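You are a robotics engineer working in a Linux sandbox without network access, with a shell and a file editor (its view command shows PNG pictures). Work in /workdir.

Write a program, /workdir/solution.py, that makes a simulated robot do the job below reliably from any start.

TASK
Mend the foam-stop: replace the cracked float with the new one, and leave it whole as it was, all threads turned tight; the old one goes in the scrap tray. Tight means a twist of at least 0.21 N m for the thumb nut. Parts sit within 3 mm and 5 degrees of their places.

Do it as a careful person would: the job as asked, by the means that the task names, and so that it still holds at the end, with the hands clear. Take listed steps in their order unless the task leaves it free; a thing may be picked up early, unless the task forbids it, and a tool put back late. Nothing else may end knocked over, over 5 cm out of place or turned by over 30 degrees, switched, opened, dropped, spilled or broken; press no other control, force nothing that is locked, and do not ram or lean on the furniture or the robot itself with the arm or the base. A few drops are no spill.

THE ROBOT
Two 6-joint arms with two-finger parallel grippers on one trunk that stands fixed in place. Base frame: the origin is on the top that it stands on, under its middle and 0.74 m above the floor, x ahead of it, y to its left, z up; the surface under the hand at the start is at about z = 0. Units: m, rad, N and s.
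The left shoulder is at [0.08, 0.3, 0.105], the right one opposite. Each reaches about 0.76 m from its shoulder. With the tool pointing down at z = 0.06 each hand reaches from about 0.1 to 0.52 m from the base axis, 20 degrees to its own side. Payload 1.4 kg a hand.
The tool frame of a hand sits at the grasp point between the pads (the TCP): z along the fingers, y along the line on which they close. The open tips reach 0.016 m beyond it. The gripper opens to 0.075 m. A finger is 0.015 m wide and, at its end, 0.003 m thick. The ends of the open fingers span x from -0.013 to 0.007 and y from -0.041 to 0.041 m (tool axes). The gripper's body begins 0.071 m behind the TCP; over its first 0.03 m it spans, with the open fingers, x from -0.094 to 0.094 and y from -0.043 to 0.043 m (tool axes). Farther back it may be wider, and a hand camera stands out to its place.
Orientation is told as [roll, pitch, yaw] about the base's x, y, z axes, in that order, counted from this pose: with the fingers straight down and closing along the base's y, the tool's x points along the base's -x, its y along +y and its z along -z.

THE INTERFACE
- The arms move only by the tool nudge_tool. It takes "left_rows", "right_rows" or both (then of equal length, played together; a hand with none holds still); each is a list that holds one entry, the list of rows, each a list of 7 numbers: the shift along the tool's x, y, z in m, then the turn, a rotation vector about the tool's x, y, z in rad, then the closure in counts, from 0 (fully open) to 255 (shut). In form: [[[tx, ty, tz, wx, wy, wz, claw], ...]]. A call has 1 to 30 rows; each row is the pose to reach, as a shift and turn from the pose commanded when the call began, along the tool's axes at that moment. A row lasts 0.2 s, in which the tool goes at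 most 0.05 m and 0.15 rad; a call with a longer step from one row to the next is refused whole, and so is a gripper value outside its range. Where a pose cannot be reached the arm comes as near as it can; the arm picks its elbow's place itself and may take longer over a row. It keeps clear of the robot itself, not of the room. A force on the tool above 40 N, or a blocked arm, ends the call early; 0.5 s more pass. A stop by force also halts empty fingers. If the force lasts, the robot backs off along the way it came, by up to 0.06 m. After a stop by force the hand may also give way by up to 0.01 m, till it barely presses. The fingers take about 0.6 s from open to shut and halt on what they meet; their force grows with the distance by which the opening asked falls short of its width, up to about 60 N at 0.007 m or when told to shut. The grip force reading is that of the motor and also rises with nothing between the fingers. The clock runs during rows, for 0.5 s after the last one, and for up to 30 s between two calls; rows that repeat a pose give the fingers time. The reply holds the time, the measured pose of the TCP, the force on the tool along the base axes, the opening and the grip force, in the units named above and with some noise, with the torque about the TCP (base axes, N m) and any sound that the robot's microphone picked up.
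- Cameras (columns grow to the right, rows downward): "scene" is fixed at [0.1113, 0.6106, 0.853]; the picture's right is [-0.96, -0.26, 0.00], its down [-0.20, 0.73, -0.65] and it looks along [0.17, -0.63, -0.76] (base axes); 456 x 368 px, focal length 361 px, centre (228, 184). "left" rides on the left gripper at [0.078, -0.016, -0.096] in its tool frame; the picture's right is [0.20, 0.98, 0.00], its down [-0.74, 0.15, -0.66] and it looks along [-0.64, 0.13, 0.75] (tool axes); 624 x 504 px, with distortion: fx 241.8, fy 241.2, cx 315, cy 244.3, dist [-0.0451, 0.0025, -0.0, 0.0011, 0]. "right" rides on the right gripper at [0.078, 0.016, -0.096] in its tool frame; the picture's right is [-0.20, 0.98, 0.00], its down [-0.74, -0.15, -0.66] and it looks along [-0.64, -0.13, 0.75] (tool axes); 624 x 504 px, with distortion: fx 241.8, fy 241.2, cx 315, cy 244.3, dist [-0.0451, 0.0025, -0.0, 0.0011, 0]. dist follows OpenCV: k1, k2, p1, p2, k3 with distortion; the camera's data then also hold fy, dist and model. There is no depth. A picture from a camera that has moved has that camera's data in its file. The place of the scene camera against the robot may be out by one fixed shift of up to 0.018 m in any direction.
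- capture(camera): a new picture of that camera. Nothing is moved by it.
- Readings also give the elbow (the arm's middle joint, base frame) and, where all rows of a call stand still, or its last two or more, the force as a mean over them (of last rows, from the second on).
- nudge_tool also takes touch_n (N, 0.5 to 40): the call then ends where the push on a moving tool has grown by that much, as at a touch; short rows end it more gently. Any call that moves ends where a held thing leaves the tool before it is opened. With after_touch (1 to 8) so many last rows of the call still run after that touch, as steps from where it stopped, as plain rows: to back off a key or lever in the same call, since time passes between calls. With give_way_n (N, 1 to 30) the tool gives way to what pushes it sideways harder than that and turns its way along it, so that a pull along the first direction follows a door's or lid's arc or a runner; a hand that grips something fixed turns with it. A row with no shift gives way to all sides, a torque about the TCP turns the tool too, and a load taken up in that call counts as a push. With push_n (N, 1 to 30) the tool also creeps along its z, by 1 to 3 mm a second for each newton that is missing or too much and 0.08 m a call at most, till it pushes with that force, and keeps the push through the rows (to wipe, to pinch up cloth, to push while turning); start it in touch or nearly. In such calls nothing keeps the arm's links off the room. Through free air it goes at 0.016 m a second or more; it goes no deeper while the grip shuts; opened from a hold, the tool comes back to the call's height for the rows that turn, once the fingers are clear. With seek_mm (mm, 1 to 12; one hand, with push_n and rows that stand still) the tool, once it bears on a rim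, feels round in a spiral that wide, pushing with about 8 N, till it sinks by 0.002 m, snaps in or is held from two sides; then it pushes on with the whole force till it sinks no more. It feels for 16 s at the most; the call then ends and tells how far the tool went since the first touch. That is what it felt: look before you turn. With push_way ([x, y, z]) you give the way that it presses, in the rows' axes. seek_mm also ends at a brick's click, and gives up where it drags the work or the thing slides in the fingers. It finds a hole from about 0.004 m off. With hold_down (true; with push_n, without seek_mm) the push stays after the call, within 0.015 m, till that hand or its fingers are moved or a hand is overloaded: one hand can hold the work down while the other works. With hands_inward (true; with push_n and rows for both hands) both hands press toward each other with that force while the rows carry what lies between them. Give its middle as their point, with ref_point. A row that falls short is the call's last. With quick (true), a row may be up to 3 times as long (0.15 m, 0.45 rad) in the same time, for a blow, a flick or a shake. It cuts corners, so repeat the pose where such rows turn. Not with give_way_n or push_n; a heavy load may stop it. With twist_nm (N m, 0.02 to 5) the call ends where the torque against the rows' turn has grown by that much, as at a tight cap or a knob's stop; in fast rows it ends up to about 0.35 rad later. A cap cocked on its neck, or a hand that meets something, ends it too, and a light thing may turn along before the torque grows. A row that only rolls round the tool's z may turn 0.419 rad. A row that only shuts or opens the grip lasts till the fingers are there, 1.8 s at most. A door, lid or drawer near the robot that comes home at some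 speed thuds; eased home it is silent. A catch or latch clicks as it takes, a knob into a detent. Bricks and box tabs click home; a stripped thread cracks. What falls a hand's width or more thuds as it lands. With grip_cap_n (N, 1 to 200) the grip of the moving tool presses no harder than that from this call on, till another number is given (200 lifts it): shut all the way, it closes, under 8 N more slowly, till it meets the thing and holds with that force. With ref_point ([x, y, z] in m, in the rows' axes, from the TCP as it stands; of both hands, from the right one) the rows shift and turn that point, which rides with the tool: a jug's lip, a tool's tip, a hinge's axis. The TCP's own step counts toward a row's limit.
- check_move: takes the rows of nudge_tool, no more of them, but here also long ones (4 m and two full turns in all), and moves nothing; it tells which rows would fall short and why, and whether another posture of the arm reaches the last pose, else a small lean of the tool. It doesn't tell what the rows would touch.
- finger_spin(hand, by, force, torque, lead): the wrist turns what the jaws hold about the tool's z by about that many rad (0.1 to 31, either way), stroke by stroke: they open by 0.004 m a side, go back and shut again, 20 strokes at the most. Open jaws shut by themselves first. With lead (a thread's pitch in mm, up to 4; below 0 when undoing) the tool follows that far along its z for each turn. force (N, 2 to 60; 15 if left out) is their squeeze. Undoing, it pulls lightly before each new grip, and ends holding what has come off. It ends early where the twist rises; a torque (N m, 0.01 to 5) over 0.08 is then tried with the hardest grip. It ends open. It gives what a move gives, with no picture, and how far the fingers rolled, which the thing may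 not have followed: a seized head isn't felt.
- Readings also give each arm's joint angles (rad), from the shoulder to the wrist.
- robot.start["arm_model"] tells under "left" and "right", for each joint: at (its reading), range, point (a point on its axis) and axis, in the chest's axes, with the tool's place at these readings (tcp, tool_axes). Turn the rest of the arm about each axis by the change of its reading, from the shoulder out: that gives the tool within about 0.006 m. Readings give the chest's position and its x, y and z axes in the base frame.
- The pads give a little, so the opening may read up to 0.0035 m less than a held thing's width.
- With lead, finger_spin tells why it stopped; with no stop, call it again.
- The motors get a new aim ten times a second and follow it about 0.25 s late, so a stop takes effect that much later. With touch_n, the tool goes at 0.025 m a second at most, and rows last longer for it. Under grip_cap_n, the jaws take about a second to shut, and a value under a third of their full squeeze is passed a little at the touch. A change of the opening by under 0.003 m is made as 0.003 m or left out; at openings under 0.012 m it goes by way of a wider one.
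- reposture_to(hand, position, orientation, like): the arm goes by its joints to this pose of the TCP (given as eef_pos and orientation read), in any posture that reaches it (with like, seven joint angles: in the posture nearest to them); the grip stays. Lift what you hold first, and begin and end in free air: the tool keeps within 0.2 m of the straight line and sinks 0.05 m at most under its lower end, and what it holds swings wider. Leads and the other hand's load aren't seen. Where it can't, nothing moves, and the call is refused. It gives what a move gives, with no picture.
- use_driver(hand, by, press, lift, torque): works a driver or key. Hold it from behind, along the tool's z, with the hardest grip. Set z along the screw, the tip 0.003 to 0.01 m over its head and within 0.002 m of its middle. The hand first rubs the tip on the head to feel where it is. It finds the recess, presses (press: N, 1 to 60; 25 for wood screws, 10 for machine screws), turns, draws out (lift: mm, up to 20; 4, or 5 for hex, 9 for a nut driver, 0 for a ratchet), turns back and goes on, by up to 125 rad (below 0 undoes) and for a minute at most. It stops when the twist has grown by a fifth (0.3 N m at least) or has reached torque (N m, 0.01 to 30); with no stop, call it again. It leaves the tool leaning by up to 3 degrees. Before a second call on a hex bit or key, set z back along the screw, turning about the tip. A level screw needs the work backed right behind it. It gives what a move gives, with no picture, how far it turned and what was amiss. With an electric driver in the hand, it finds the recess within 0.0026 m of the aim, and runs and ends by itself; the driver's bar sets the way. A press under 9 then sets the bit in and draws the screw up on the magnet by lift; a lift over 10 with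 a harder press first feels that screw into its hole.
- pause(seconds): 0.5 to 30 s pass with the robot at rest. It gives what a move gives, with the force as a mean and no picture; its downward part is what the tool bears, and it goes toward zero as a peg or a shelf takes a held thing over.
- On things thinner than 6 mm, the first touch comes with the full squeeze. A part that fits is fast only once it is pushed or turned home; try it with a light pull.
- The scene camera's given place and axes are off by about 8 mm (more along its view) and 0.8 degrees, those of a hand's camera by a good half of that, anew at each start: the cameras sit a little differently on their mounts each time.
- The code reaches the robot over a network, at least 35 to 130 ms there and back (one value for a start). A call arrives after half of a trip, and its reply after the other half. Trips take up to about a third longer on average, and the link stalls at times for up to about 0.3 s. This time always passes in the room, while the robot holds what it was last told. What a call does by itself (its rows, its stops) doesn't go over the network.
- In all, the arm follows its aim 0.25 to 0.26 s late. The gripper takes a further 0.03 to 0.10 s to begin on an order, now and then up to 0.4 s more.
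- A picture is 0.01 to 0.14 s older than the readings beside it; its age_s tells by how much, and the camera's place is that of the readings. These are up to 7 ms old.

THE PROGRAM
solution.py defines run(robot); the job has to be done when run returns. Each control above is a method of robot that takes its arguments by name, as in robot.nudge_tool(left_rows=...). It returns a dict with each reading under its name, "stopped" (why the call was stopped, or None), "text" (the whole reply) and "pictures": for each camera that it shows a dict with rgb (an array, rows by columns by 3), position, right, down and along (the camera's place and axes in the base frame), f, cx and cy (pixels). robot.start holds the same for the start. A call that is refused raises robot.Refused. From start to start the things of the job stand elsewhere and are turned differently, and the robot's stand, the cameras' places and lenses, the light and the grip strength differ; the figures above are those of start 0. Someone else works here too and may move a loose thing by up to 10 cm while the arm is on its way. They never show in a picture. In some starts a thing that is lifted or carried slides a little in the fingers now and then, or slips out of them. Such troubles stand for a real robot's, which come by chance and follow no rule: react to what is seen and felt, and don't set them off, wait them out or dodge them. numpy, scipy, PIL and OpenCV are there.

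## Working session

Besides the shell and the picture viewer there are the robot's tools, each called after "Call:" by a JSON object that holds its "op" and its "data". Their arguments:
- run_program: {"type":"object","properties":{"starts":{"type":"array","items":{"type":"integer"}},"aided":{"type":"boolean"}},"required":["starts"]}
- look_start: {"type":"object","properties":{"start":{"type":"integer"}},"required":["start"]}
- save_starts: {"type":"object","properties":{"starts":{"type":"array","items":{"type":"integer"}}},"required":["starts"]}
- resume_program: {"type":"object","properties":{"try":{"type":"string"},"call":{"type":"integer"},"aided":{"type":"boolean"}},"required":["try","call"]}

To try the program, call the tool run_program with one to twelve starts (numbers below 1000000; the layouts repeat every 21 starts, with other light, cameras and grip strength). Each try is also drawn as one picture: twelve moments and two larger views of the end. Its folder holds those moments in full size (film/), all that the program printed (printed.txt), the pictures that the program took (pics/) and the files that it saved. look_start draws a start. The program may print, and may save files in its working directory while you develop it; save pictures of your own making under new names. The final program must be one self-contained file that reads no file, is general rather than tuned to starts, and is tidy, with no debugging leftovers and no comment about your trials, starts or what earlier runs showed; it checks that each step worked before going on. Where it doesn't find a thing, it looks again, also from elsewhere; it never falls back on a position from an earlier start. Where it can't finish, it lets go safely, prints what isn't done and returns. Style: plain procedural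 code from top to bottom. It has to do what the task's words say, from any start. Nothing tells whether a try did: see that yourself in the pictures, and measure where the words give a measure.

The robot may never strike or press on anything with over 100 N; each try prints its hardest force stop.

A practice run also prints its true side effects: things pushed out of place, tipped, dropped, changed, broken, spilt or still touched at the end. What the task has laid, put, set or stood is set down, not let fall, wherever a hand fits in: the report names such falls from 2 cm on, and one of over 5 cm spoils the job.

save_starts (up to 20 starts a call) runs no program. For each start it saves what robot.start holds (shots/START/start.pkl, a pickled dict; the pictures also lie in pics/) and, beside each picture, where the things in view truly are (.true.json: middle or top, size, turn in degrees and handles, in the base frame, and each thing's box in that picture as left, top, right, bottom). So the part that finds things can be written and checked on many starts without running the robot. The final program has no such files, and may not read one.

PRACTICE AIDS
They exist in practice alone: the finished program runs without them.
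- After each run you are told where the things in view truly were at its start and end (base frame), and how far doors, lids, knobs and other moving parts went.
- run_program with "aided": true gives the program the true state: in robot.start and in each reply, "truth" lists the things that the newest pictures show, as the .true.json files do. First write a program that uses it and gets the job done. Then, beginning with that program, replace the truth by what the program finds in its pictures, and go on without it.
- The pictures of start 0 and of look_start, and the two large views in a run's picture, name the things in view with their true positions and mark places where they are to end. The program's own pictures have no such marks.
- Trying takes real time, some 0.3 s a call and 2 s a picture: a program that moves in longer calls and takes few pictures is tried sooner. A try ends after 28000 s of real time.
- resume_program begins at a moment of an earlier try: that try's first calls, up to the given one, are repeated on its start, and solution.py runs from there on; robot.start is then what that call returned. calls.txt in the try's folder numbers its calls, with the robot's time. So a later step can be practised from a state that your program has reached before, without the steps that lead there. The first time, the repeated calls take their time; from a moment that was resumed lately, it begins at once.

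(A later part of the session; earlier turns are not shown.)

```bash
cd /workdir/dev; sed -n 1,450p p5_job.py
```

```text
from p4_parts import *
# ---- cut


# Getting about the table

SLIDE = 0.02
PAD = 0.005
ROOM = 0.026
THREAD_TURNS = 6.0
STROKE = 1.9
LEAST_TWIST = 0.21
WANTED_TWIST = 0.36
OTHER = {"left": "right", "right": "left"}
INNER = {"left": 0.33, "right": 0.23}
BETWEEN_HANDS = np.array([0.3, 0.03, 0.0])

# Views that calibrate an arm on the foam-stop: height, tilt, distance back and roll of the hand.
VIEWS = {"right": [(0.21, 22, 0.05, 0), (0.15, 30, 0.08, 0), (0.14, 8, 0.07, -30), (0.2, 15, 0.03, 40),
                   (0.195, 10, 0, -40), (0.195, 10, 0, 0)],
         "left": [(0.19, 15, 0.15, 0), (0.15, 30, 0.11, 25), (0.15, 30, 0.11, -25)]}

# Places from which a hand looks over the table: heading and reach.
LOOKOUTS = {"right": [(h, 0.18) for h in (95, 60, 20, -20, -60, -100)] + [(h, 0.29) for h in (65, 10, -30, -70)],
            "left": [(h, 0.19) for h in (-95, -60, -20, 20, 60)] + [(h, 0.29) for h in (-45, -5, 35)] + [(-76, 0.42)]}

# Points all over the gripper's body, its camera and the wrist, in the tool's frame.
PALM = np.concatenate([box(np.linspace(x0, x1, 2 + (x1 - x0) // 17), np.linspace(-y, y, 2 + y // 9), [z])
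                       for z, x0, x1, y in [(-64, -94, 30, 45), (-70, -25, 20, 70), (-85, 30, 70, 45),
                                            (-110, -94, 102, 45), (-160, -90, 0, 40), (-210, -90, 0, 40)]])


class Lost(Exception):
    """The part in hand has left the fingers."""


class Blocked(GiveUp):
    """A hand didn't get to where it was sent."""


def lose(job, hand, part, p):
    job.held[hand], job.fell = None, p * [1, 1, 0]
    part.mounted, part.pose = False, resting(part, job.fell)
    raise Lost(part)


def check_held(job, hand):
    if job.held[hand] and abs(job.reply[hand + "_opening"] - job.gripped) > 0.005:
        state(job, hand, "LOST " + job.held[hand][0].name)
        extra(job)
        lose(job, hand, job.held[hand][0], held_pose(job, hand)[:3, 3])


def hand_points(opening):
    o = min(opening, 0.075) * 500
    return np.concatenate([PALM] + [box([x0, x1], [-o - y, -o, o, o + y], [z])
                                    for z, x0, x1, y in [(16, -9, 6, 3), (-8, -14, 7, 8), (-35, -19, 12, 18)]])


def posts(job, skip=None):
    """Upright cylinders round the foam-stop, the tray's rim and the parts on the table: x, y, radius and top."""
    U = unit_pose(job)
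    found = [(U[:3, 3], 0.032, 0.05), (U[:3, 3], 0.016, ROD_TOP)]
    found += [(place(U, [0, y, 0]), 0.012, 0.032) for y in (-0.055, -0.04, 0.04, 0.055)]
    found += [] if job.tray is None else [(p, 0.01, 0.03) for p in place(job.tray, TRAY_RIM)]
    for part in job.parts:
        if part.mounted:
            found.append((U[:3, 3], part.radius, part.seat + part.height))
        elif part.pose is not None and part is not skip:
            top = place(part.pose, part.solid)[:, 2].max()
            found += [(place(part.pose, k * part.height * UP), part.radius, top) for k in (0.2, 0.5, 0.8)]
    return np.array([[p[0], p[1], r, top] for p, r, top in found])


def walls_near(job, p):
    return job.walls[np.linalg.norm(job.walls[:, :2] - p[:2], axis=1) < 0.2]


def clearance(P, things):
    """How far the points stay from the cylinders."""
    aside = np.linalg.norm(P[:, None, :2] - things[:, :2], axis=2) - things[:, 2]
    return np.maximum(aside, P[:, 2:] - things[:, 3]).min(initial=1.0)


def lift_over(P, things):
    """How much higher the points have to be to pass over the cylinders."""
    near = np.linalg.norm(P[:, None, :2] - things[:, :2], axis=2) < things[:, 2] + 0.02
    return (things[:, 3] + 0.012 - P[:, 2:])[near].max(initial=-1.0)


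def leaned(job, hand, T):
    """The pose, leaned away from the arm's foot as far as the wrist needs to reach it."""
    across = unit(np.cross(T[:3, 3] - foot_of(job, hand), UP))
    for lean in np.arange(0, 50, 2) * DEG:
        L = frame(T[:3, 3], rot(across * lean) @ T[:3, :3])
        if reachable(job, hand, frame(0.001 * UP) @ L):
            return L
    return T


def raised(T, z):
    return frame([0, 0, z - T[2, 3]]) @ T


def polar(job, hand, heading, reach, z=0.0):
    return foot_of(job, hand) + [reach * np.cos(heading), reach * np.sin(heading), z]


def wrap(angle, whole=2 * np.pi):
    return (angle + whole / 2) % whole - whole / 2


def through(job, hand, stops, pace):
    return [T for start, goal in zip(stops, stops[1:]) for T in path(job, hand, start, goal, pace)]


def safe_heights(job, hand, way):
    """For each pose the height at which the hand and its load pass over the things on the table, and by how much
    that is too low for the walls. The right hand carries a part low, but leaves it room to slide in the fingers."""
    held, things, heights, short = job.held[hand], posts(job), [], 0.0
    low = held and hand == "right"
    X = hand_points(held[0].width if held else 0.075)
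    for T in way:
        P = np.r_[place(T, X), place(T @ held[1], held[0].solid[::4]) - SLIDE * UP] if held else place(T, X)
        lift = max((0.02 if low else 0.112) - P[:, 2].min(), lift_over(P, things), -1.0 if low else 0.0)
        wall = lift_over(P[::3], walls_near(job, T[:3, 3]))
        heights.append(T[2, 3] + max(lift, min(wall, 0.2 - T[2, 3])))
        short = max(short, wall - lift)
    heights = np.max([heights, heights[1:] + heights[-1:], heights[:1] + heights[:-1]], 0)
    return np.minimum(np.maximum.accumulate(heights), np.maximum.accumulate(heights[::-1])[::-1]), short


def route(job, hand, goal):
    """Poses that lead over everything on the table to the goal, nearer to the arm's foot where a wall is in the way."""
    here, foot = tool(job, hand), foot_of(job, hand)
    inner = [frame(unit(foot - T[:3, 3] * [1, 1, 0]) * max(0.0, reach_of(job, hand, T[:3, 3]) - INNER[hand])) @ T
             for T in (here, goal)]
    ways = [[here] + through(job, hand, stops, 0.02) for stops in ([here, goal], [here, *inner, goal])]
    direct, round_about = (safe_heights(job, hand, way) for way in ways)
    way, heights = (ways[1], round_about[0]) if direct[1] > round_about[1] + 0.02 else (ways[0], direct[0])
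    stops = [here]
    for T in [raised(T, z) for T, z in zip(way, heights) if len(ways[0]) > 2]:
        if np.linalg.norm(gap(stops[-1], T) * [1, 1, 1, 0.1, 0.1, 0.1]) > 0.004:
            stops.append(T)
    return through(job, hand, [here] + [leaned(job, hand, T) for T in through(job, hand, stops + [goal], 0.026)], 0.035)


def arrived(job, hand, goal):
    check_held(job, hand)
    return np.linalg.norm(gap(tool(job, hand), goal)[:3]) < 0.012


def follow(job, hand, plan, claw=None):
    """Goes along the poses that plan() gives and makes sure that the hand got to the last with what it holds.
    Where it has run into something, it backs off the way it came."""
    for _ in range(3):
        poses = plan()
        for first in range(0, len(poses), 28):
            send(job, hand, rows_to(job, hand, poses[first:first + 28], claw))
            last = poses[:first + 28][-1]
            if not arrived(job, hand, last) or np.linalg.norm(gap(tool(job, hand), last)[3:]) > 0.025:
                break
        if arrived(job, hand, poses[-1]):
            return
        state(job, hand, "SHORT of %s" % (poses[-1][:3, 3] * 1000))
        extra(job)
        if np.linalg.norm(job.reply[hand + "_force"]) > 6 or np.linalg.norm(job.reply[hand + "_moment"]) > 0.2:
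            here = np.argmin([np.linalg.norm(T[:3, 3] - tool(job, hand)[:3, 3]) for T in poses])
            move(job, hand, leaned(job, hand, frame(0.015 * UP) @ poses[max(0, here - 2)]))
            break
    raise Blocked("the %s hand can't get to where it has to go" % hand)


def go(job, hand, goal, pace=0.03):
    """Goes straight through free air to the goal."""
    follow(job, hand, lambda: path(job, hand, tool(job, hand), leaned(job, hand, goal), pace))


def travel(job, hand, goal, claw=None):
    """Goes over the things on the table to the goal."""
    work_with(job, hand)
    follow(job, hand, lambda: route(job, hand, goal), claw)


def park(job, hand):
    travel(job, hand, facing(job, hand, polar(job, hand, -0.6 if hand == "right" else 0.0, 0.24, 0.2), 18 * DEG))


def work_with(job, hand):
    """Takes the other hand out of the way."""
    if job.busy != hand:
        park(job, job.busy)
        job.busy = hand


def feel(job, hand, goal, near=0.003):
    """Goes up or down gently till the hand is near the goal or is held back; returns the height still to go."""
    for _ in range(5):
        before = tool(job, hand)[2, 3]
        move(job, hand, goal, pace=0.005, touch_n=6)
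        state(job, hand, "feel %.1f" % (goal[2, 3] * 1000))
        check_held(job, hand)
        now = tool(job, hand)[2, 3]
        if abs(goal[2, 3] - now) < near or abs(now - before) < 0.003:
            break
    return abs(goal[2, 3] - now)


def survey(job, hand):
    view = look(job, hand)
    map_walls(job, view)
    return view


def lookout_pose(job, hand, heading, reach):
    return facing(job, hand, polar(job, hand, heading * DEG, reach, 0.21), 16 * DEG)


def lookout(job, hand, heading, reach):
    travel(job, hand, lookout_pose(job, hand, heading, reach))
    return survey(job, hand)


def find_unit(job):
    """Looks round for the foam-stop with the right hand's camera."""
    for heading, reach in [(25, 0.19), (50, 0.19), (0, 0.19), (35, 0.15), (-30, 0.19), (30, 0.25), (-60, 0.19)]:
        go(job, "right", lookout_pose(job, "right", heading, reach))
        view = look(job, "right")
        sight_fingers(job, view)
        T = guess_unit(job, view)
        if T is not None:
            U = view["camera"] @ T
            job.unit = frame([U[0, 3], U[1, 3], 0], rot([0, 0, np.arctan2(U[1, 0], U[0, 0])]))
            if sight(job, view, "unit", WHOLE, start=T):
                return
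    raise GiveUp("the foam-stop wasn't found")


def learn_arm(job, hand):
    """Looks at the foam-stop from several sides to learn where this hand truly is."""
    good, job.busy = 0, hand
    for z, tilt, back, roll in VIEWS[hand] * 2:
        go(job, hand, facing(job, hand, unit_pose(job)[:3, 3] + z * UP, tilt * DEG, back, roll=roll * DEG))
        view = look(job, hand)
        sight_fingers(job, view)
        good += sight(job, view, "unit", WHOLE, least=60) is not None
        if good == len(VIEWS[hand]):
            break
    log(hand, 'unit', unit_pose(job)[:3, 3] * 1000, 'dq', job.fix[SLOT[hand]][:6] / DEG, 'cam', job.fix[SLOT[hand]][6:9] * 1000)
    if good < 3:
        raise GiveUp("the %s hand's camera can't make out the foam-stop" % hand)
    for view in job.views:
        map_walls(job, view)


def lookout_for(job, p):
    """The place from which a hand sees a place on the table best; none sees what is close to its own foot."""
    reach = {hand: reach_of(job, hand, p) for hand in OTHER}
    hand = min(OTHER, key=lambda hand: reach[hand] + 0.15 * (hand != job.busy) + (reach[hand] < 0.13))
    return hand, np.clip(heading_to(job, hand, p) / DEG, -100, 100), np.clip(reach[hand] - 0.06, 0.17, 0.33)


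def search(job, part, near, views=()):
    """Looks for a part on the table, in the given pictures and then from the lookouts that are nearest to a place.
    What is seen from afar has to be seen a second time."""
    def distance(where):
        hand, heading, reach = where
        return np.linalg.norm(polar(job, hand, heading * DEG, reach + 0.06) - near) + 0.15 * (hand != job.busy)
    lookouts = sorted([(hand, *where) for hand in LOOKOUTS for where in LOOKOUTS[hand]], key=distance)
    queue, seen = list(views) + [lookout_for(job, near)] + lookouts, []
    while queue:
        try:
            view = queue.pop(0) if isinstance(queue[0], dict) else lookout(job, *queue.pop(0))
        except Blocked:
            continue
        P = spot_part(job, view, part)
        if P is None or min(reach_of(job, hand, P[:3, 3]) for hand in OTHER) < 0.09:
            continue
        p = lie_of(part, P)[0]
        log("  sighted", part.name, p * 1000, np.array(lie_of(part, P)[1:]) / DEG, "%.2f" % np.linalg.norm(view["camera"][:3, 3] - p))
        tr(job, part)
        if far_from(view, p) < 0.26 or any(np.linalg.norm(p - o) < 0.02 for o in seen):
            part.pose = P
            return True
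        seen.append(p)
        if len(seen) < 6:
            queue.insert(0, lookout_for(job, p))
    return False


def find_part(job, part, near, views=()):
    if not search(job, part, near, views):
        raise GiveUp("the %s wasn't found" % part.name)


def find_tray(job):
    for heading, reach in [(0, 0.24), (-25, 0.26), (25, 0.26), (0, 0.32), (50, 0.26), (0, 0.18), (-45, 0.2)]:
        view = lookout(job, "left", heading, reach)
        job.tray = spot_tray(job, view)
        if job.tray is not None:
            return view
    raise GiveUp("the scrap tray wasn't found")


# Taking parts up and setting them down

def upright(job, hand, p):
    """Pose of an upright part at p, with its x along the hand's heading."""
    return frame(p, rot([0, 0, heading_to(job, hand, p)]))


def grip_pose(P, height, heading, tilt, depth=PAD):
    """Tool pose that has the point at this height on a part between its pads, this far beyond the TCP."""
    return aim(place(P, height * UP), heading, tilt) @ frame(-depth * UP)


def holding(job, hand, P):
    """Tool pose at which the part in the hand has pose P."""
    return P @ inv(job.held[hand][1])


def carrying(job, hand, p):
    return holding(job, hand, upright(job, hand, p))


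def held_pose(job, hand):
    return tool(job, hand) @ job.held[hand][1]


def held_tip(job, hand):
    """The quarter turns from upright that the part in the hand is nearest to, as an angle."""
    P = held_pose(job, hand)
    return np.round(np.arctan2(-P[2, 0], P[2, 2]) / (np.pi / 2)) * np.pi / 2


def take_hold(job, hand, part, P):
    """Notes that the fingers hold the part that has pose P."""
    G = inv(tool(job, hand)) @ P
    G[1, 3] = 0
    job.held[hand], job.gripped = (part, G, G), job.reply[hand + "_opening"]
    part.pose, part.mounted = None, False


def grasp(job, hand, part, P):
    """Shuts the fingers on a part that has pose P; tells whether they hold it."""
    opening = set_claw(job, hand, 255, grip_cap_n=25)
    state(job, hand, "shut on " + part.name)
    if abs(opening - part.width) > 0.004:
        open_to(job, hand, part.width + ROOM)
        return False
    take_hold(job, hand, part, P)
    return True


def release(job, hand):
    part, job.held[hand] = job.held[hand][0], None
    open_to(job, hand, part.width + 0.018)


def can_visit(job, hand, T):
    """Whether the hand can come down to a pose on the table, with a little to spare, without running into its arm."""
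    inward = frame(unit(foot_of(job, hand) - T[:3, 3] * [1, 1, 0]) * 0.008)
    if not all(reachable(job, hand, shift @ T) for shift in (frame(0.012 * UP), inward)):
        return False
    above = path(job, hand, tool(job, hand), raised(T, max(0.13, T[2, 3])), 0.1)
    poses = [leaned(job, hand, pose) for pose in above[::-3][::-1] + [frame(0.04 * UP) @ T]] + [inward @ T]
    reply = job.robot.check_move(**{hand + "_rows": [rows_to(job, hand, poses)]})
    log("     check", T[:3, 3] * 1000, T[:3, 2], len(poses), reply["text"][:200])
    return not reply.get(hand + " hand would fall short")


def over_table(T):
    """How far the fingertips and the gripper's body stay above the table."""
    heights = place(T, hand_points(0.05))[:, 2]
    return min(heights[len(PALM):].min(), heights[:len(PALM)].min() - 0.003)


def ways_to_take(job, hand, part, wanted):
    """Cost, heading, tip and tilt for each way to take a part from the table, and the tip that the part is to
    get. wanted tells that this is the hand which is to have it; the right hand has to have it upright."""
    p, heading, tip = lie_of(part, part.pose)
    radial = heading_to(job, hand, p)
    if is_level(tip):
        sides = product(radial + np.arange(-120, 121, 15) * DEG, (tip, -tip) if tip else (tip,))
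    elif len(part.tips) == 2:
        sides = product((heading, heading + np.pi), (tip, -tip))
    else:
        sides = [(heading, tip), (heading + np.pi, -tip)]
    for heading, tip in sides:
        turn = abs(wrap(heading - radial))
        if turn > 125 * DEG:
            continue
        if wanted and hand == "right" and tip == 0:
            yield turn, heading, tip, part.tilt, None
        elif wanted and hand == "right":
            after = np.sign(tip) * np.pi / 2 * (abs(tip) > 2)
            for tilt in np.arange(-52, 61, 4) * DEG:
                if -52 * DEG <= tilt + tip - after <= 60 * DEG:
                    yield 3 + 0.3 * turn + 0.3 * max(abs(tilt), abs(tilt + tip - after)), heading, tip, tilt, after
        after = None if wanted and hand == "left" else tip
        for tilt in np.array([10, 0, 25, -15, 40, -30, 52]) * DEG:
            yield 6 + 0.5 * turn + 2 * abs(tilt - 8 * DEG), heading, tip, tilt, after


def choose_grip(job, hand, part, wanted):
    """The best way to take a part from the table: its pose, the tool's pose and the tip that it is to get.
    Grips that have failed before come last."""
    work_with(job, hand)
    p, things, choices = spot_of(part), posts(job, part), []
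    X = np.r_[hand_points(part.width + ROOM), hand_points(part.width + ROOM / 4)[len(PALM):]]
    for cost, heading, tip, tilt, after in ways_to_take(job, hand, part, wanted):
        P = resting(part, p, heading, tip)
        then = resting(part, p, heading, tip if after is None else after) @ inv(P)
        for depth, height in product(np.arange(PAD, 0.0125, 0.001), part.grips[1:] if tip else part.grips[:1]):
            T = grip_pose(P, height, heading, tilt, depth)
            above = min(over_table(T), over_table(then @ T))
            if above > (0.004 if after not in (None, tip) else 0.002):
                break
        body, room = clearance(place(T, PALM), things), clearance(place(T, X), things)
        if above > 0 and body > 0.003 and room > -0.004:
            cost += 150 * max(0, 0.02 - room) + 1000 * max(0, -room) + 200 * max(0, 0.004 - above) + 30 * depth
            cost += 60 * np.clip(0.01 - clearance(place(T, X[::2]), walls_near(job, p)), 0, 0.1)
            cost += 4 * sum(np.linalg.norm(gap(T, other) * [20, 20, 20, 1, 1, 1]) < 0.5 for other in job.failed)
            choices.append((cost, P, T, after))
    choices = (c for c in sorted(choices, key=lambda c: c[0]) if can_visit(job, hand, c[2]))
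    return next(choices, None)


def take_from_table(job, hand, part, P, T):
    """Takes a part that is thought to have pose P with the tool at T, after a close look; tells whether it worked."""
    before, claw = lie_of(part, part.pose), claw_for(part.width + ROOM)
    travel(job, hand, frame(0.04 * UP) @ T, claw)
    find_part(job, part, before[0], [survey(job, hand)])
    p, heading, tip = lie_of(part, part.pose)
    turn = 0.0 if is_level(tip) else wrap(heading - before[1], np.pi * (1 + (len(part.tips) > 2)))
    if tip != before[2] or abs(turn) > 0.3 or np.linalg.norm(p - before[0]) > 0.015:
        return False
    P, T = (frame(p, rot(turn * UP)) @ frame(-before[0]) @ pose for pose in (P, T))
    if tool(job, hand)[2, 3] > T[2, 3] + 0.06:
        travel(job, hand, frame(0.04 * UP) @ T, claw)
    settle(job, hand, leaned(job, hand, frame(0.025 * UP) @ T), tolerance=0.003, tries=2)
    if feel(job, hand, T) > 0.007:
        return False
    settle(job, hand, T, tolerance=0.0015, tries=2, touch_n=6)
    return grasp(job, hand, part, P)


def make_room(job, part):
    """Moves the part that is nearest to one which no hand can take."""
    others = [other for other in job.parts if other is not part and other.pose is not None]
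```

```bash
cd /workdir/dev; sed -n 450,890p p5_job.py
```

```text
    others = [other for other in job.parts if other is not part and other.pose is not None]
    other = min(others, key=lambda other: np.linalg.norm(spot_of(other) - spot_of(part)), default=None)
    if other is None or np.linalg.norm(spot_of(other) - spot_of(part)) > 0.16:
        raise GiveUp("the %s is where no hand can take it" % part.name)
    log("MAKE ROOM", other.name)
    fetch(job, "right", other, False)
    put_down(job, "right", 0.0, polar(job, "right", -1.5 if spot_of(part)[1] > -0.42 else 0.0, 0.25))


def fetch(job, hand, part, may_clear=True):
    """Gets a part from the table into this hand. One that has fallen over is stood up first, and one that this
    hand can't take is brought over by the other."""
    for _ in range(12):
        for taker in (hand, OTHER[hand]):
            choice = choose_grip(job, taker, part, taker == hand)
            if choice:
                break
        if not choice and not may_clear:
            break
        if not choice:
            make_room(job, part)
            find_part(job, part, spot_of(part))
            continue
        _, P, T, after = choice
        log("t=%.0f" % job.reply["t"], "GRIP", taker, part.name, "cost %.1f" % choice[0], "z", T[:3, 2], "at", T[:3, 3] * 1000, "after", after)
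        job.failed.append(T)
        if take_from_table(job, taker, part, P, T):
            job.failed.pop()
            if after is None:
                return
            put_down(job, taker, after, polar(job, hand, part.aside, 0.25) if taker == hand else BETWEEN_HANDS)
    raise GiveUp("the %s couldn't be picked up" % part.name)


def free_places(job, hand, tip, near):
    """Poses in which the held part can be put down with this tip and taken again, the nearest to a place first."""
    part, things = job.held[hand][0], posts(job)
    X, taken = hand_points(part.width + ROOM), [spot_of(o) for o in job.parts if o.pose is not None]
    taken += [p + 0.1 * unit(foot_of(job, "right") - p) for p in taken if part.height > 0.05]
    taken += [unit_pose(job)[:3, 3]]
    spots = [polar(job, "right", h * DEG, r) for h in range(-96, 70, 3) for r in np.arange(0.235, 0.45, 0.02)]
    for p in sorted(spots, key=lambda p: np.linalg.norm(p - near)):
        crowded = np.linalg.norm(p - taken, axis=1).min() < 0.1
        if crowded or off_plate(job, p) < 0.06 or clearance(p[None], job.walls) < 0.05:
            continue
        for turn in (0, 45, -45, 90, -90) if is_level(tip) else (90, -90, 60, -60, 0):
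            P = resting(part, p, heading_to(job, hand, p) + turn * DEG, tip)
            T = holding(job, hand, P)
            if clearance(place(T, X), np.r_[things, walls_near(job, p)]) > 0.012 and can_visit(job, hand, T):
                yield P
                break


def set_down(job, hand, P):
    """Lowers the held part to pose P, till the surface takes it, and lets go."""
    part = job.held[hand][0]
    go(job, hand, frame(0.03 * UP) @ holding(job, hand, P), pace=0.015)
    if feel(job, hand, frame(-0.004 * UP) @ holding(job, hand, P), 0.0055) > SLIDE + 0.006:
        return
    part.pose = resting(part, *lie_of(part, held_pose(job, hand)))
    release(job, hand)
    go(job, hand, frame(0.04 * UP) @ tool(job, hand), pace=0.015)


def put_down(job, hand, tip, near):
    """Sets the held part on a bare place of the table and sees where it stays."""
    part, blocked = job.held[hand][0], []
    for P in free_places(job, hand, tip, near):
        p = lie_of(part, P)[0]
        if any(np.linalg.norm(p - other) < 0.05 for other in blocked):
            continue
        log("t=%.0f" % job.reply["t"], "PUT", part.name, p * 1000, "z", holding(job, hand, P)[:3, 2])
        with suppress(Blocked):
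            travel(job, hand, frame(0.04 * UP) @ holding(job, hand, P))
            if len(blocked) > 2 or is_bare(job, survey(job, hand), p, 0.045):
                set_down(job, hand, P)
        if not job.held[hand]:
            return find_part(job, part, p, [survey(job, hand)])
        blocked.append(p)
    raise GiveUp("there is no free place for the %s" % part.name)


# The steps of the job

def over_unit(job, hand, part):
    """Brings the open hand to the foam-stop; returns that one's pose as the hand's camera shows it from there."""
    z, back = (0.195, 0.0) if hand == "right" else (0.13, 0.06)
    above = facing(job, hand, unit_pose(job)[:3, 3] + z * UP, part.tilt, back)
    travel(job, hand, above, claw=claw_for(part.width + ROOM))
    return see_unit(job, look(job, hand))


def lift_off(job, hand, G):
    """Lifts the part that the hand holds at pose G clear of the rod; tells whether it came off."""
    part = job.held[hand][0]
    if feel(job, hand, leaned(job, hand, frame((ROD_TOP + 0.012 - part.seat) * UP) @ G), 0.005) < 0.009:
        tr(job, part)
        return True
    feel(job, hand, G)
    release(job, hand)
    part.mounted = True
    return False


def take_off(job, hand, part):
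    """Takes a loose part off the foam-stop."""
    for _ in range(3):
        P = upright(job, hand, place(over_unit(job, hand, part), part.seat * UP))
        G = grip_pose(P, part.grips[0], heading_to(job, hand, P[:3, 3]), part.tilt)
        move(job, hand, G, pace=0.012)
        settle(job, hand, G, tolerance=0.001, tries=3)
        if grasp(job, hand, part, P) and lift_off(job, hand, G):
            return
    raise GiveUp("the %s doesn't come off" % part.name)


def is_seated(job, part, z):
    """Whether a picture shows the part on the foam-stop with its underside at height z."""
    for tilt, back in ((20, 0.03), (30, 0.07)):
        travel(job, job.busy, facing(job, job.busy, unit_pose(job)[:3, 3] + 0.195 * UP, tilt * DEG, back))
        view = look(job, job.busy)
        P = inv(view["camera"]) @ see_unit(job, view) @ frame(z * UP)
        fit = fit_pose(view, part.shapes, P, [7e-4, 7e-4, 0.005, 0.015, 0.015, 1e-4], 8)
        dbg(view, fit, "seated " + part.name)
        log("     seated", part.name, gap(P, fit["T"])[:3] * 1000)
        tr(job, part)
        if fit["share"] > 0.45 and fit["count"] >= 20 and np.linalg.norm(gap(P, fit["T"])[:3]) < 0.003:
            log("     uneven", part.name == "cover" and unevenness(view, fit["T"], part))
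            return part.name != "cover" or unevenness(view, fit["T"], part) < 0.4
    return False


def thread_on(job, part):
    """Lowers the part in the right hand over the rod onto its seat and lets go; tells whether it went on."""
    hand = "right"
    mouth = 0.05 if part.name == "chamber" else ROD_TOP
    travel(job, hand, carrying(job, hand, place(unit_pose(job), (ROD_TOP + SLIDE + 0.01) * UP)))
    for miss in [(0, 0), (0, 0), (2, 0), (-2, 0), (0, 2), (0, -2)]:
        go(job, hand, carrying(job, hand, place(unit_pose(job), max(mouth + SLIDE + 0.006, 0.1) * UP)), pace=0.012)
        view = look(job, hand)
        U = see_unit(job, view)
        see_held(job, hand, view)
        tr(job, part)
        U = frame(upright(job, hand, U[:3, 3])[:3, :3] @ [*miss, 0] / 1000) @ U
        for z in (0.01, 0.005, 0.002, -0.002):
            move(job, hand, carrying(job, hand, place(U, (mouth + z) * UP)), pace=0.005, touch_n=6)
            check_held(job, hand)
            log("     off", (held_pose(job, hand)[:3, 3] - place(U, (mouth + z) * UP)) * 1000, job.reply["stopped"])
        slack = 0.012 if part.name == "new float" else 0.0062
        if feel(job, hand, carrying(job, hand, place(U, (part.seat - 0.002) * UP)), 0.0035) < slack:
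            release(job, hand)
            part.mounted = True
            return True
    return False


def put_on(job, part):
    """Gets a part onto the foam-stop; one that doesn't go on is put down and taken anew."""
    for _ in range(3):
        if part.pose is not None:
            fetch(job, "right", part)
        if part.mounted or thread_on(job, part):
            return
        log("NOT ON")
        put_down(job, "right", 0.0, polar(job, "right", part.aside, 0.235))
    raise GiveUp("the %s doesn't go onto the foam-stop" % part.name)


def nut_pose(job, up=0.0):
    """Tool pose round the nut's head, as upright as the arm allows."""
    p = unit_pose(job)[:3, 3] + (0.162 + up) * UP
    for tilt in np.arange(0, 10, 0.5) * DEG:
        G = facing(job, "right", p, tilt) @ frame(-PAD * UP)
        if reachable(job, "right", frame(0.001 * UP) @ G):
            return G
    raise GiveUp("the hand can't stand upright over the thumb nut")


def rolled(job, G):
    return gap(G, tool(job, "right"))[5]


def roll_to(job, G, roll, sink=0.0, **options):
    """Rolls the right hand to this angle from pose G; returns the turns made."""
    before = rolled(job, G)
    n = max(1, int(np.ceil(abs(roll - before) / 0.41)))
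    rows = [[0, 0, sink * k / n, 0, 0, (roll - before) * k / n, job.claw["right"]] for k in range(1, n + 1)]
    send(job, "right", rows, **options)
    state(job, "right", "roll %.2f..%.2f" % (before, rolled(job, G)))
    return abs(rolled(job, G) - before) / (2 * np.pi)


def regrip(job, G, roll, force):
    """Opens round the nut, rolls the wrist to this angle and grips again."""
    open_to(job, "right", 0.044)
    roll_to(job, G, roll)
    if np.linalg.norm(gap(G, tool(job, "right"))[:3]) > 0.0015:
        settle(job, "right", G @ frame(R=rot(rolled(job, G) * UP)), tolerance=0.0012, tries=2)
    if abs(set_claw(job, "right", 255, grip_cap_n=force) - job.parts[0].width) > 0.004:
        log("LOST at regrip")
        lose(job, "right", job.parts[0], G[:3, 3])


def undo_nut(job, nut):
    """Undoes the thumb nut till it lifts off. Near the thread's end each stroke begins a little the other way,
    so that a nut which sits askew on the first thread drops into it."""
    over_unit(job, "right", nut)
    settle(job, "right", nut_pose(job), pace=0.012, claw=claw_for(0.044))
    for _ in range(26):
        G = nut_pose(job, 0.0005 * min(job.undone, THREAD_TURNS))
        if job.undone < THREAD_TURNS - 0.9:
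            regrip(job, G, STROKE, 25 if job.undone else 60)
            job.undone += max(0.1, roll_to(job, G, -STROKE, -0.0006))
            continue
        regrip(job, G, 1.0, 25)
        roll_to(job, G, STROKE)
        roll_to(job, G, -STROKE, -0.0006)
        x, y = tool(job, "right")[:2, 1]
        take_hold(job, "right", nut, frame(place(unit_pose(job), nut.seat * UP), rot(np.arctan2(-x, y) * UP)))
        if lift_off(job, "right", G @ frame(R=rot(rolled(job, G) * UP))):
            return
    raise GiveUp("the thumb nut doesn't come off")


def twist(job):
    return -np.dot(job.reply["right_moment"], tool(job, "right")[:3, 2])


def tighten_nut(job):
    """Runs the thumb nut down and tightens it; returns the turns made and the twist that was felt."""
    G, turns, idle, most = nut_pose(job), 0.0, [0.04], 0.0
    settle(job, "right", G, pace=0.012)
    while turns < 2 * THREAD_TURNS:
        regrip(job, G, -STROKE, 20)
        turns += max(0.1, roll_to(job, G, STROKE, 0.0006, twist_nm=0.12))
        if not job.reply["stopped"] and (len(idle) < 4 or twist(job) < np.median(idle) + 0.12):
            idle.append(twist(job))
            continue
        regrip(job, G, -0.8, 200)
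        for _ in range(16):
            send(job, "right", [[0, 0, 0, 0, 0, 0.08, 255]] * 3)
            felt = twist(job) - max(0.0, np.median(idle))
            log("     twist %.2f at %.2f" % (felt, rolled(job, G)))
            most = max(most, felt)
            if felt > WANTED_TWIST or felt < most - 0.15:
                break
        if most > LEAST_TWIST + 0.07:
            break
    open_to(job, "right", 0.05)
    move(job, "right", G)
    return turns, most


def remove(job, part):
    """Takes a part off the foam-stop and puts it aside."""
    if part.mounted and part.name == "thumb nut":
        undo_nut(job, part)
    elif part.mounted:
        take_off(job, "right", part)
    if job.held["right"]:
        put_down(job, "right", 0.0, polar(job, "right", part.aside, 0.235))


def in_tray(job, part):
    """Whether the left hand's camera sees the part in the tray."""
    p = job.tray[:3, 3]
    view = lookout(job, "left", heading_to(job, "left", p) / DEG, min(0.36, reach_of(job, "left", p) - 0.01))
    job.tray = spot_tray(job, view)
    if job.tray is None:
        view = find_tray(job)
    return lies_in_tray(job, view, part)


def over_tray(job, tip):
    """Brings the part in the left hand over the tray; returns the pose in which it is to rest there."""
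    part = job.held["left"][0]
    for _ in range(5):
        p = job.tray[:3, 3] * [1, 1, 0]
        P = resting(part, p + 0.004 * UP, heading_to(job, "left", p), tip)
        travel(job, "left", frame(0.08 * UP + 0.03 * unit(foot_of(job, "left") - p)) @ holding(job, "left", P))
        job.tray = spot_tray(job, look(job, "left"))
        if job.tray is None:
            find_tray(job)
        elif np.linalg.norm(job.tray[:2, 3] - p[:2]) < 0.02:
            return frame(job.tray[:3, 3] * [1, 1, 0] - p) @ P
    raise GiveUp("the scrap tray doesn't stay in sight")


def scrap(job, part):
    """Sets the old float into the scrap tray with the left hand."""
    for _ in range(5):
        if part.mounted:
            take_off(job, "left", part)
        elif not job.held["left"]:
            if in_tray(job, part):
                part.pose = None
                return
            find_part(job, part, job.tray[:3, 3] if part.pose is None else spot_of(part))
            fetch(job, "left", part)
        P = over_tray(job, held_tip(job, "left"))
        truth(job, "scrap tray")
        go(job, "left", frame(0.055 * UP) @ holding(job, "left", P))
        set_down(job, "left", P)
    raise GiveUp("the old float doesn't stay in the scrap tray")


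def refit(job, part):
    """Puts a part onto the foam-stop; one that doesn't sit right is put aside, taken anew and put on again."""
    put_on(job, part)
    for _ in range(2):
        if is_seated(job, part, part.seat):
            return
        log("NOT SEATED")
        remove(job, part)
        put_on(job, part)


def fasten(job, nut):
    """Puts the thumb nut on and turns it tight; one that doesn't run down is taken off and started again."""
    for _ in range(3):
        if nut.mounted:
            over_unit(job, "right", nut)
        put_on(job, nut)
        turns, felt = tighten_nut(job)
        log("TWIST", felt, "turns", turns)
        print("The thumb nut took %.1f turns and a twist of %.2f N m." % (turns, felt))
        if felt > LEAST_TWIST + 0.07 and (is_seated(job, nut, COVER_TOP) or turns > THREAD_TURNS - 1):
            return
        job.undone = max(0.0, THREAD_TURNS - turns) if felt > LEAST_TWIST else THREAD_TURNS
        undo_nut(job, nut)
    raise GiveUp("the thumb nut doesn't get tight")


def clear_cover(job, nut):
    """Takes the thumb nut off the cover where it has fallen beside the rod; tells whether it lay there."""
    rod = over_unit(job, "right", nut)[:3, 3]
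    p = spot_on_cover(job, job.views[-1], nut)
    tr(job, nut)
    if p is None:
        return False
    radial = heading_to(job, "right", p)
    heading = radial + wrap(np.arctan2(p[1] - rod[1], p[0] - rod[0]) - radial, np.pi)
    P = frame(p, rot(heading * UP))
    G = leaned(job, "right", grip_pose(P, 0.016, heading, 0.0))
    go(job, "right", frame(0.025 * UP) @ G, pace=0.015)
    feel(job, "right", G)
    if set_claw(job, "right", 255, grip_cap_n=25) < 0.012:
        lose(job, "right", nut, p)
    state(job, "right", "GRIP on cover")
    take_hold(job, "right", nut, P)
    put_down(job, "right", 0.0, polar(job, "right", nut.aside, 0.235))
    return True


def recover(job, part):
    """After a part has left the fingers: finds out whether it is on the foam-stop or where it has fallen.
    One that fell over the rod and is nowhere on the table is felt for on the foam-stop, once. An old float that
    fell into the tray is taken again, to be set down there."""
    near = np.linalg.norm(job.fell - unit_pose(job)[:3, 3]) < 0.11
    open_to(job, job.busy, 0.075)
    job.reply = job.robot.pause(seconds=2)
    if near and is_seated(job, part, part.seat):
        part.mounted, part.pose = True, None
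    elif near and part.name == "thumb nut" and clear_cover(job, part):
        return
    elif part.name == "old float" and in_tray(job, part):
        part.pose = spot_part(job, job.views[-1], part)
        if part.pose is not None:
            with suppress(GiveUp):
                fetch(job, "left", part, False)
    elif not search(job, part, job.fell):
        if not near or job.unseen is part:
            raise GiveUp("the %s fell and wasn't found" % part.name)
        part.mounted, part.pose, job.unseen = True, None, part


def get_ready(job):
    """Finds the foam-stop, the new float and the tray, and calibrates both arms."""
    for hand in OTHER:
        p = tool(job, hand)[:3, 3] * [1, 1, 0]
        go(job, hand, facing(job, hand, p + 0.2 * UP, 14 * DEG), pace=0.02)
    find_unit(job)
    learn_arm(job, "right")
    views = job.views[::-1]
    park(job, "right")
    learn_arm(job, "left")
    find_tray(job)
    find_part(job, job.parts[4], unit_pose(job)[:3, 3], views)


def withdraw(job):
    """Sets down whatever a hand still holds and takes the hands away."""
    hand = job.busy
    with suppress(GiveUp, Lost, job.robot.Refused):
        if job.held[hand]:
            put_down(job, hand, held_tip(job, hand), BETWEEN_HANDS if hand == "left" else polar(job, hand, -0.5, 0.25))
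    with suppress(Lost, job.robot.Refused):
        if job.held[hand]:
            feel(job, hand, raised(tool(job, hand), 0.01))
    job.held[hand] = None
    try:
        open_to(job, hand, 0.075)
        park(job, job.busy)
    except (GiveUp, job.robot.Refused):
        print("The %s hand couldn't be taken away." % job.busy)


def run(robot):
    job = new_job(robot)
    nut, cover, chamber, old, new = job.parts
    steps = [(remove, nut), (remove, cover), (remove, chamber), (scrap, old),
             (refit, new), (refit, chamber), (refit, cover), (fasten, nut)]
    try:
        get_ready(job)
        for _ in range(len(steps) + 20):
            do, part = steps[0]
            keep(job, "%s_%s" % (do.__name__, part.name.replace(" ", "_")))
            try:
                do(job, part)
                steps.pop(0)
            except Lost as lost:
                print("The %s has left the fingers." % lost.args[0].name)
                if do is not recover:
                    steps.insert(0, (recover, lost.args[0]))
            except Blocked as why:
                print("Trying again: %s." % why)
            if not steps:
                break
    except (GiveUp, robot.Refused) as why:
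        print("Stopped: %s." % why)
        failed(job)
    withdraw(job)
    if steps:
        print("Not done: %s." % ", ".join("%s the %s" % (do.__name__, part.name) for do, part in steps))
    else:
        print("The new float is in, the thumb nut is tight and the old float is in the scrap tray.")
```

```bash
cd /workdir/dev; cat ds3.py; echo ------; cat w7.py; echo ------; cat w8.py; echo -----; cat t1.py; echo ----; cat t6.py; echo ----; cat t8.py; ls; ls /tmp/*.pkl; nproc
```

```text
# calibration-phase views of all logged runs, with true leaflet
import sys,glob,pickle,json,os,re
sys.path.insert(0,'/workdir/dev')
from p5_job import *
import p2_vis,p3_arm,p4_parts,p5_job
for m in (p2_vis,p3_arm,p4_parts,p5_job):
    for n in ('log','dbg','state','tr','truth','extra'): setattr(m,n,lambda *a,**k:None)
    m.FITS=[]
def truth0(start):
    n=2000+(start-2000)%21; T={}
    for c in ('scene','right','left'):
        for t in json.load(open('/workdir/shots/%d/pics/000_%s.true.json'%(n,c)))['things']:
            if 'centre' in t: T[t['name']]=t
    return T
def leaflet_of(start):
    L=truth0(start)['leaflet']; T=frame([*L['centre'][:2],0],rot([0,0,L['yaw']*DEG]))
    return T
LEAF=np.array([[x,y,z] for x in (-.21,.21) for y,z in ((-.0965,0),(.0965,0),(.0965,.265))])
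def load_pic(f):
    pic=json.load(open(f.replace('.png','.json'))); pic['rgb']=cv2.imread(f)[...,::-1].copy(); return pic
def runs():
    seen={}
    for d in sorted(glob.glob('/workdir/runs/0*_start*')):
        if int(os.path.basename(d)[:3])>=20 and os.path.exists(d+'/remove_thumb_nut.pkl'): seen[int(d.split('start')[-1])]=d
    return sorted(seen.items())
def job_of(d,name='remove_thumb_nut'):
    j=SimpleNamespace(**pickle.load(open(d+'/'+name+'.pkl','rb'))); parts=new_parts()
    for p,q in zip(parts,j.parts): p.pose,p.mounted=q.pose,q.mounted
    j.parts=parts; return j
def cal_views(d,j):
    shots={id(s[0]):s[0] for s in j.sightings}.values(); out=[]
    for f in sorted(glob.glob(d+'/pics/*_right.png')+glob.glob(d+'/pics/*_left.png'))[2:16]:
        pos=json.load(open(f.replace('.png','.json')))['position']
        for s in shots:
            if np.abs((s['read']@s['mount'])[:3,3]-pos).max()<2e-5:
                v=make_view(load_pic(f)); v['shot']=s; v['opening']=0.075; v['file']=f; out.append(refresh(j,v)); break
    return out
def any_view(j,f,opening=0.075):
    hand='left' if 'left' in os.path.basename(f) else 'right'
    m=[s[0] for s in j.sightings if s[0]['hand']==hand][0]['mount']
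    pic=load_pic(f); read=camera_pose(pic)@inv(m)
    h=heading_to(j,hand,read[:3,3]); best=None
    for q0 in ([h,.45,1.3,1.3,1.5,0],[h,.2,1.9,.9,1.57,0]):
        q,sh=solve_joints(j,hand,read,np.array(q0))
        if best is None or sh<best[1]: best=q,sh
    v=make_view(pic); v['shot']=dict(hand=hand,read=read,mount=m,stance=posture(j,hand,best[0])); v['opening']=opening; v['file']=f
    return refresh(j,v)
def captures(d):
    ts=[float(l.split()[1]) for l in open(d+'/calls.txt') if 'capture' in l]
    fs=[f for f in sorted(glob.glob(d+'/pics/*.png')) if not os.path.basename(f).startswith('000')]
    return list(zip(ts,fs)) if len(ts)==len(fs) else []
def all_runs():
    return [(int(d.split('start')[-1]),d) for d in sorted(glob.glob('/workdir/runs/0*_start*')) if int(os.path.basename(d)[:3])>=20 and os.path.exists(d+'/remove_thumb_nut.pkl')]
------
from ds3 import *
out=[]
for start,d in all_runs():
    L=open(d+'/log.txt').read().splitlines(); cs=captures(d)
    if not cs: print('skip',d); continue
    j=job_of(d)
    for i,l in enumerate(L):
        m=re.match(r't=(\d+) PUT (.*?) \[(.*?)\]',l)
        if m and 'bare' in L[i+1]:
            f=next(f for t,f in cs if t>int(m[1])+0.6); p=np.array(m[3].split(),float)/1000
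            part=next(q for q in j.parts if q.name==m[2])
            out.append((start,d,f,p,part.name,[float(x) for x in L[i+1].split(']')[1].split()]))
pickle.dump(out,open('/tmp/bare.pkl','wb')); print(len(out))
for o in out:
    if o[5][1]<0.975: print(o[2][14:],o[3],o[4],np.round(o[5],2))
------
from ds3 import *
def new_wood(pic):
    soft=cv2.GaussianBlur(pic['rgb'].astype(np.float32),(0,0),0.8); r,g,b=soft[...,0],soft[...,1],soft[...,2]
    warm=np.log((r+8)/(g+8)); yellow=np.log((g+8)/(b+8))-2*warm
    wood=(warm>0.15)&(warm<0.5)&(np.abs(yellow)<0.4)&(r>65)
    brown=(r-b)/(r+200); return brown/np.percentile(brown[wood],90)
out=pickle.load(open('/tmp/bare.pkl','rb')); ims=[]
for start,d,f,p,name,vals in out:
    if 0<vals[1]<0.945 and len(ims)<8 and not f.endswith(('246_right.png','1031_right.png')):
        j=job_of(d); v=any_view(j,f,0.055); a=np.linspace(0,6.3,40)
        uv=pixels_of(v,p+0.045*np.c_[np.cos(a),np.sin(a),0*a])
        im=v['pic']['rgb'][...,::-1].copy(); w=np.uint8(v['maps']['wood']*255)[...,None].repeat(3,2); x=new_wood(v['pic'])
        n=np.uint8(np.dstack([x>.7,x>.6,x>.5]))*255
        for k in (im,w,n): cv2.polylines(k,[np.int32(uv)],True,(0,255,0),1)
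        ims.append(np.vstack([k[40:300,150:500] for k in (im,w,n)]))
cv2.imwrite('/tmp/a.png',cv2.resize(np.vstack([np.hstack(ims[:4]),np.hstack(ims[4:8])]),None,fx=.8,fy=.8,interpolation=cv2.INTER_AREA))
-----
from ds import *
import time,multiprocessing as mp
from PIL import Image,ImageDraw
name=sys.argv[1]
def one(d):
    job,shots=load(d); part=[p for p in job.parts if p.name==name][0]; res=[]
    for k,s in enumerate(shots):
        if s['tag'] not in ('out','near '+name): continue
        v=view_of(job,s); t=s['truth'].get(TN[name])
        if part.mounted: continue
        t0=time.time(); P=spot_part(job,v,part); dt=time.time()-t0
        vis=False; dist=0
        if t:
            c=np.array(t['centre']); tv=table_view(job,v)
            vis=in_sight(tv,pixels_of(v,c+box([-12,12],[-12,12],[-8,8]))).mean()>0.9; dist=np.linalg.norm(c-v['camera'][:3,3])
        fs=[f for f in S.FITS if P is None or np.linalg.norm((v['camera']@f[0]['T']-P)[:3,3])<0.01]
        best=max(fs,key=lambda f:f[0]['share']*np.sqrt(f[0]['count']),default=None)
        b="sh %.2f n %d tip %.0f dz %.1f"%(best[0]["share"],best[0]["count"],best[1]/DEG,best[2][2]*1000) if best else ''
        if P is None: r='miss' if vis and dist<0.5 else 'none'; e=0
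        else:
            p,h,tip=lie_of(part,P); e=np.linalg.norm(p[:2]-t['centre'][:2])*1000 if t else 999
            tt=t['tilt'] if t else 0
            if len(part.tips)==2: tt=min(tt,180-tt)
            r='FALSE' if e>30 else 'tip' if abs(tip/DEG-tt)>25 else 'ok'
        im=None
        if r not in('ok','none'):
            u=pixels_of(v,(place(P,UP*part.height/2) if P is not None else c)[None])[0]; w=70 if name=='chamber' else 40
            im=Image.fromarray(s['pic']['rgb']).crop((int(u[0])-w,int(u[1])-w,int(u[0])+w,int(u[1])+w)).resize((240,240),Image.BICUBIC); D=ImageDraw.Draw(im)
            if best and 'dbg' in best[0]:
                for q,g in zip(*best[0]['dbg'][:2]):
                    q=(q+0.5-np.array([int(u[0])-w,int(u[1])-w]))*120/w; D.ellipse([q[0]-1,q[1]-1,q[0]+1,q[1]+1],fill=(0,255,0) if g else (255,0,255))
            im=im.rotate(180); D=ImageDraw.Draw(im); D.text((2,2),'%s %s %d %s d%.2f\n%s'%(r,d[-2:],k,s['tag'][:4],dist,b),fill=(255,255,0))
        res.append((r,s['tag'][:4],e,best[0]['share'] if best else 0,dt,im))
    return res
with mp.Pool(2) as p: R=sum(p.map(one,RUNS),[])
from collections import Counter
print(name,dict(Counter((r[1],r[0]) for r in R)), 'time',max(r[4] for r in R))
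for tag in ('near','out'):
    a=np.array([r[2:4] for r in R if r[0]=='ok' and r[1]==tag]); print(tag,'err',np.percentile(a[:,0],[50,90,100]),'share',np.percentile(a[:,1],[0,10,50]))
T=[r[5] for r in sorted(R,key=lambda r:r[0],reverse=True) if r[5]]
if len(T)>32: T=T[:16]+T[16::max(1,(len(T)-16)//16)][:16]
W=Image.new('RGB',(240*8,240*max(1,(len(T)+7)//8)))
for k,im in enumerate(T): W.paste(im,(k%8*240,k//8*240))
W.save('/tmp/%s.png'%name.replace(' ','_'))
----
import sys,glob
S={}; exec(open('/workdir/solution.py').read().split('# practice only')[0],S)
S['dbg']=S['log']=lambda *a:None
from ds2 import *
name=sys.argv[1]; n=bad=0; errs=[]
for run in sorted(glob.glob('../runs/0[2-9][0-9]_*')):
    if not os.path.exists(run+'/remove_chamber.pkl') or run[8:11]=='020': continue
    for _,f,hand,nm,c,yaw,tilt in collect(run):
        if nm!=name: continue
        job,v=load(S,run,f,hand); part=[p for p in job.parts if p.name==name][0]
        P=S['spot_part'](job,v,part); dist=np.linalg.norm(v['camera'][:3,3]-c); n+=1
        if P is None: print(f[8:],'%.2f'%dist,'MISSED',tilt); bad+=1; continue
        p,h,tip=S['lie_of'](part,P); tip=np.degrees(tip); e=np.linalg.norm((p-c)[:2])*1000
        if len(part.tips)==2: tilt=min(tilt,180-tilt)
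        if abs(tip-tilt)>20 or e>10: bad+=1; print(f[8:],'%.2f'%dist,'true',tilt,'got %.0f'%tip,'err %.0f'%e)
        else: errs.append(e)
print(name,n,'views',bad,'bad; err',np.percentile(errs,[50,90]))
----
import sys,glob
S={}; exec(open('/workdir/solution.py').read().split('# practice only')[0],S)
S['dbg']=S['log']=lambda *a:None
from ds2 import *
name=sys.argv[1]
for f in sys.argv[2:]:
    f='../runs/'+f; run=f.split('/pics')[0]; row=[r for r in collect(run) if r[1]==f][0]
    job,v=load(S,run,f,row[2]); part=[p for p in job.parts if p.name==name][0]
    P=S['spot_part'](job,v,part); print(f,'true',row[4:],len(S['FITS']))
    tv=S['table_view'](job,v); u=S['pixels_of'](v,row[4][None])[0]
    if not S['FITS']:
        for level in (.3,.55,.8):
            for h,a in S['blobs'](tv,part.colour,70,level):
                if S['cv2'].pointPolygonTest(h.astype(np.float32),tuple(u),False)>0: print('   blob',level,a,S['seen_area'](v,S['resting'](part,row[4]*[1,1,0]),part.solid))
    seen=set()
    for fit,tip,off in sorted(S['FITS'],key=lambda f:-f[0]['share']):
        if tip in seen or fit['count']<10: continue
        seen.add(tip); _,uv,n=S['outline'](v['pic'],fit['T'],part.solid); ins=np.concatenate([uv+k*(uv.mean(0)-uv) for k in (.2,.4,.6)])
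        print('   tip %.0f sh %.2f n %d dz %.1f col %.2f wood %.2f bore %.2f'%(np.degrees(tip),fit['share'],fit['count'],off[2]*1000,S['mean_of'](tv,part.colour,ins),S['mean_of'](tv,'wood',uv+5*n),S['bore_score'](tv,fit['T'],part)))
build.py
c1.py
crop.py
dbg.py
ds.py
ds2.py
ds3.py
e1.py
e10.py
e2.py
e3.py
e4.py
e5.py
e6.py
e7.py
e8.py
e9.py
ed.py
fitm.py
g1.py
g2.py
g3.py
g4.py
g5.py
g6.py
g7.py
h1.py
h2.py
h3.py
inject.py
k1.py
k2.py
k3.py
k4.py
kin.py
lint.py
m1.py
m2.py
m3.py
mont.py
off.pkl
old
p1_geom.py
p2_vis.py
p3_arm.py
p4_parts.py
p5_job.py
r1.py
sfm.py
show.sh
slips.py
t1.py
t10.py
t2.py
t3.py
t4.py
t5.py
t6.py
t7.py
t8.py
t9.py
vm.py
w1.py
w2.py
w3.py
w4.py
w5.py
w6.py
w7.py
w8.py
/tmp/V.pkl
/tmp/bare.pkl
/tmp/cells.pkl
/tmp/chamber.pkl
/tmp/level_cover.pkl
/tmp/level_thumb_nut.pkl
/tmp/thumb_nut.pkl
2
```

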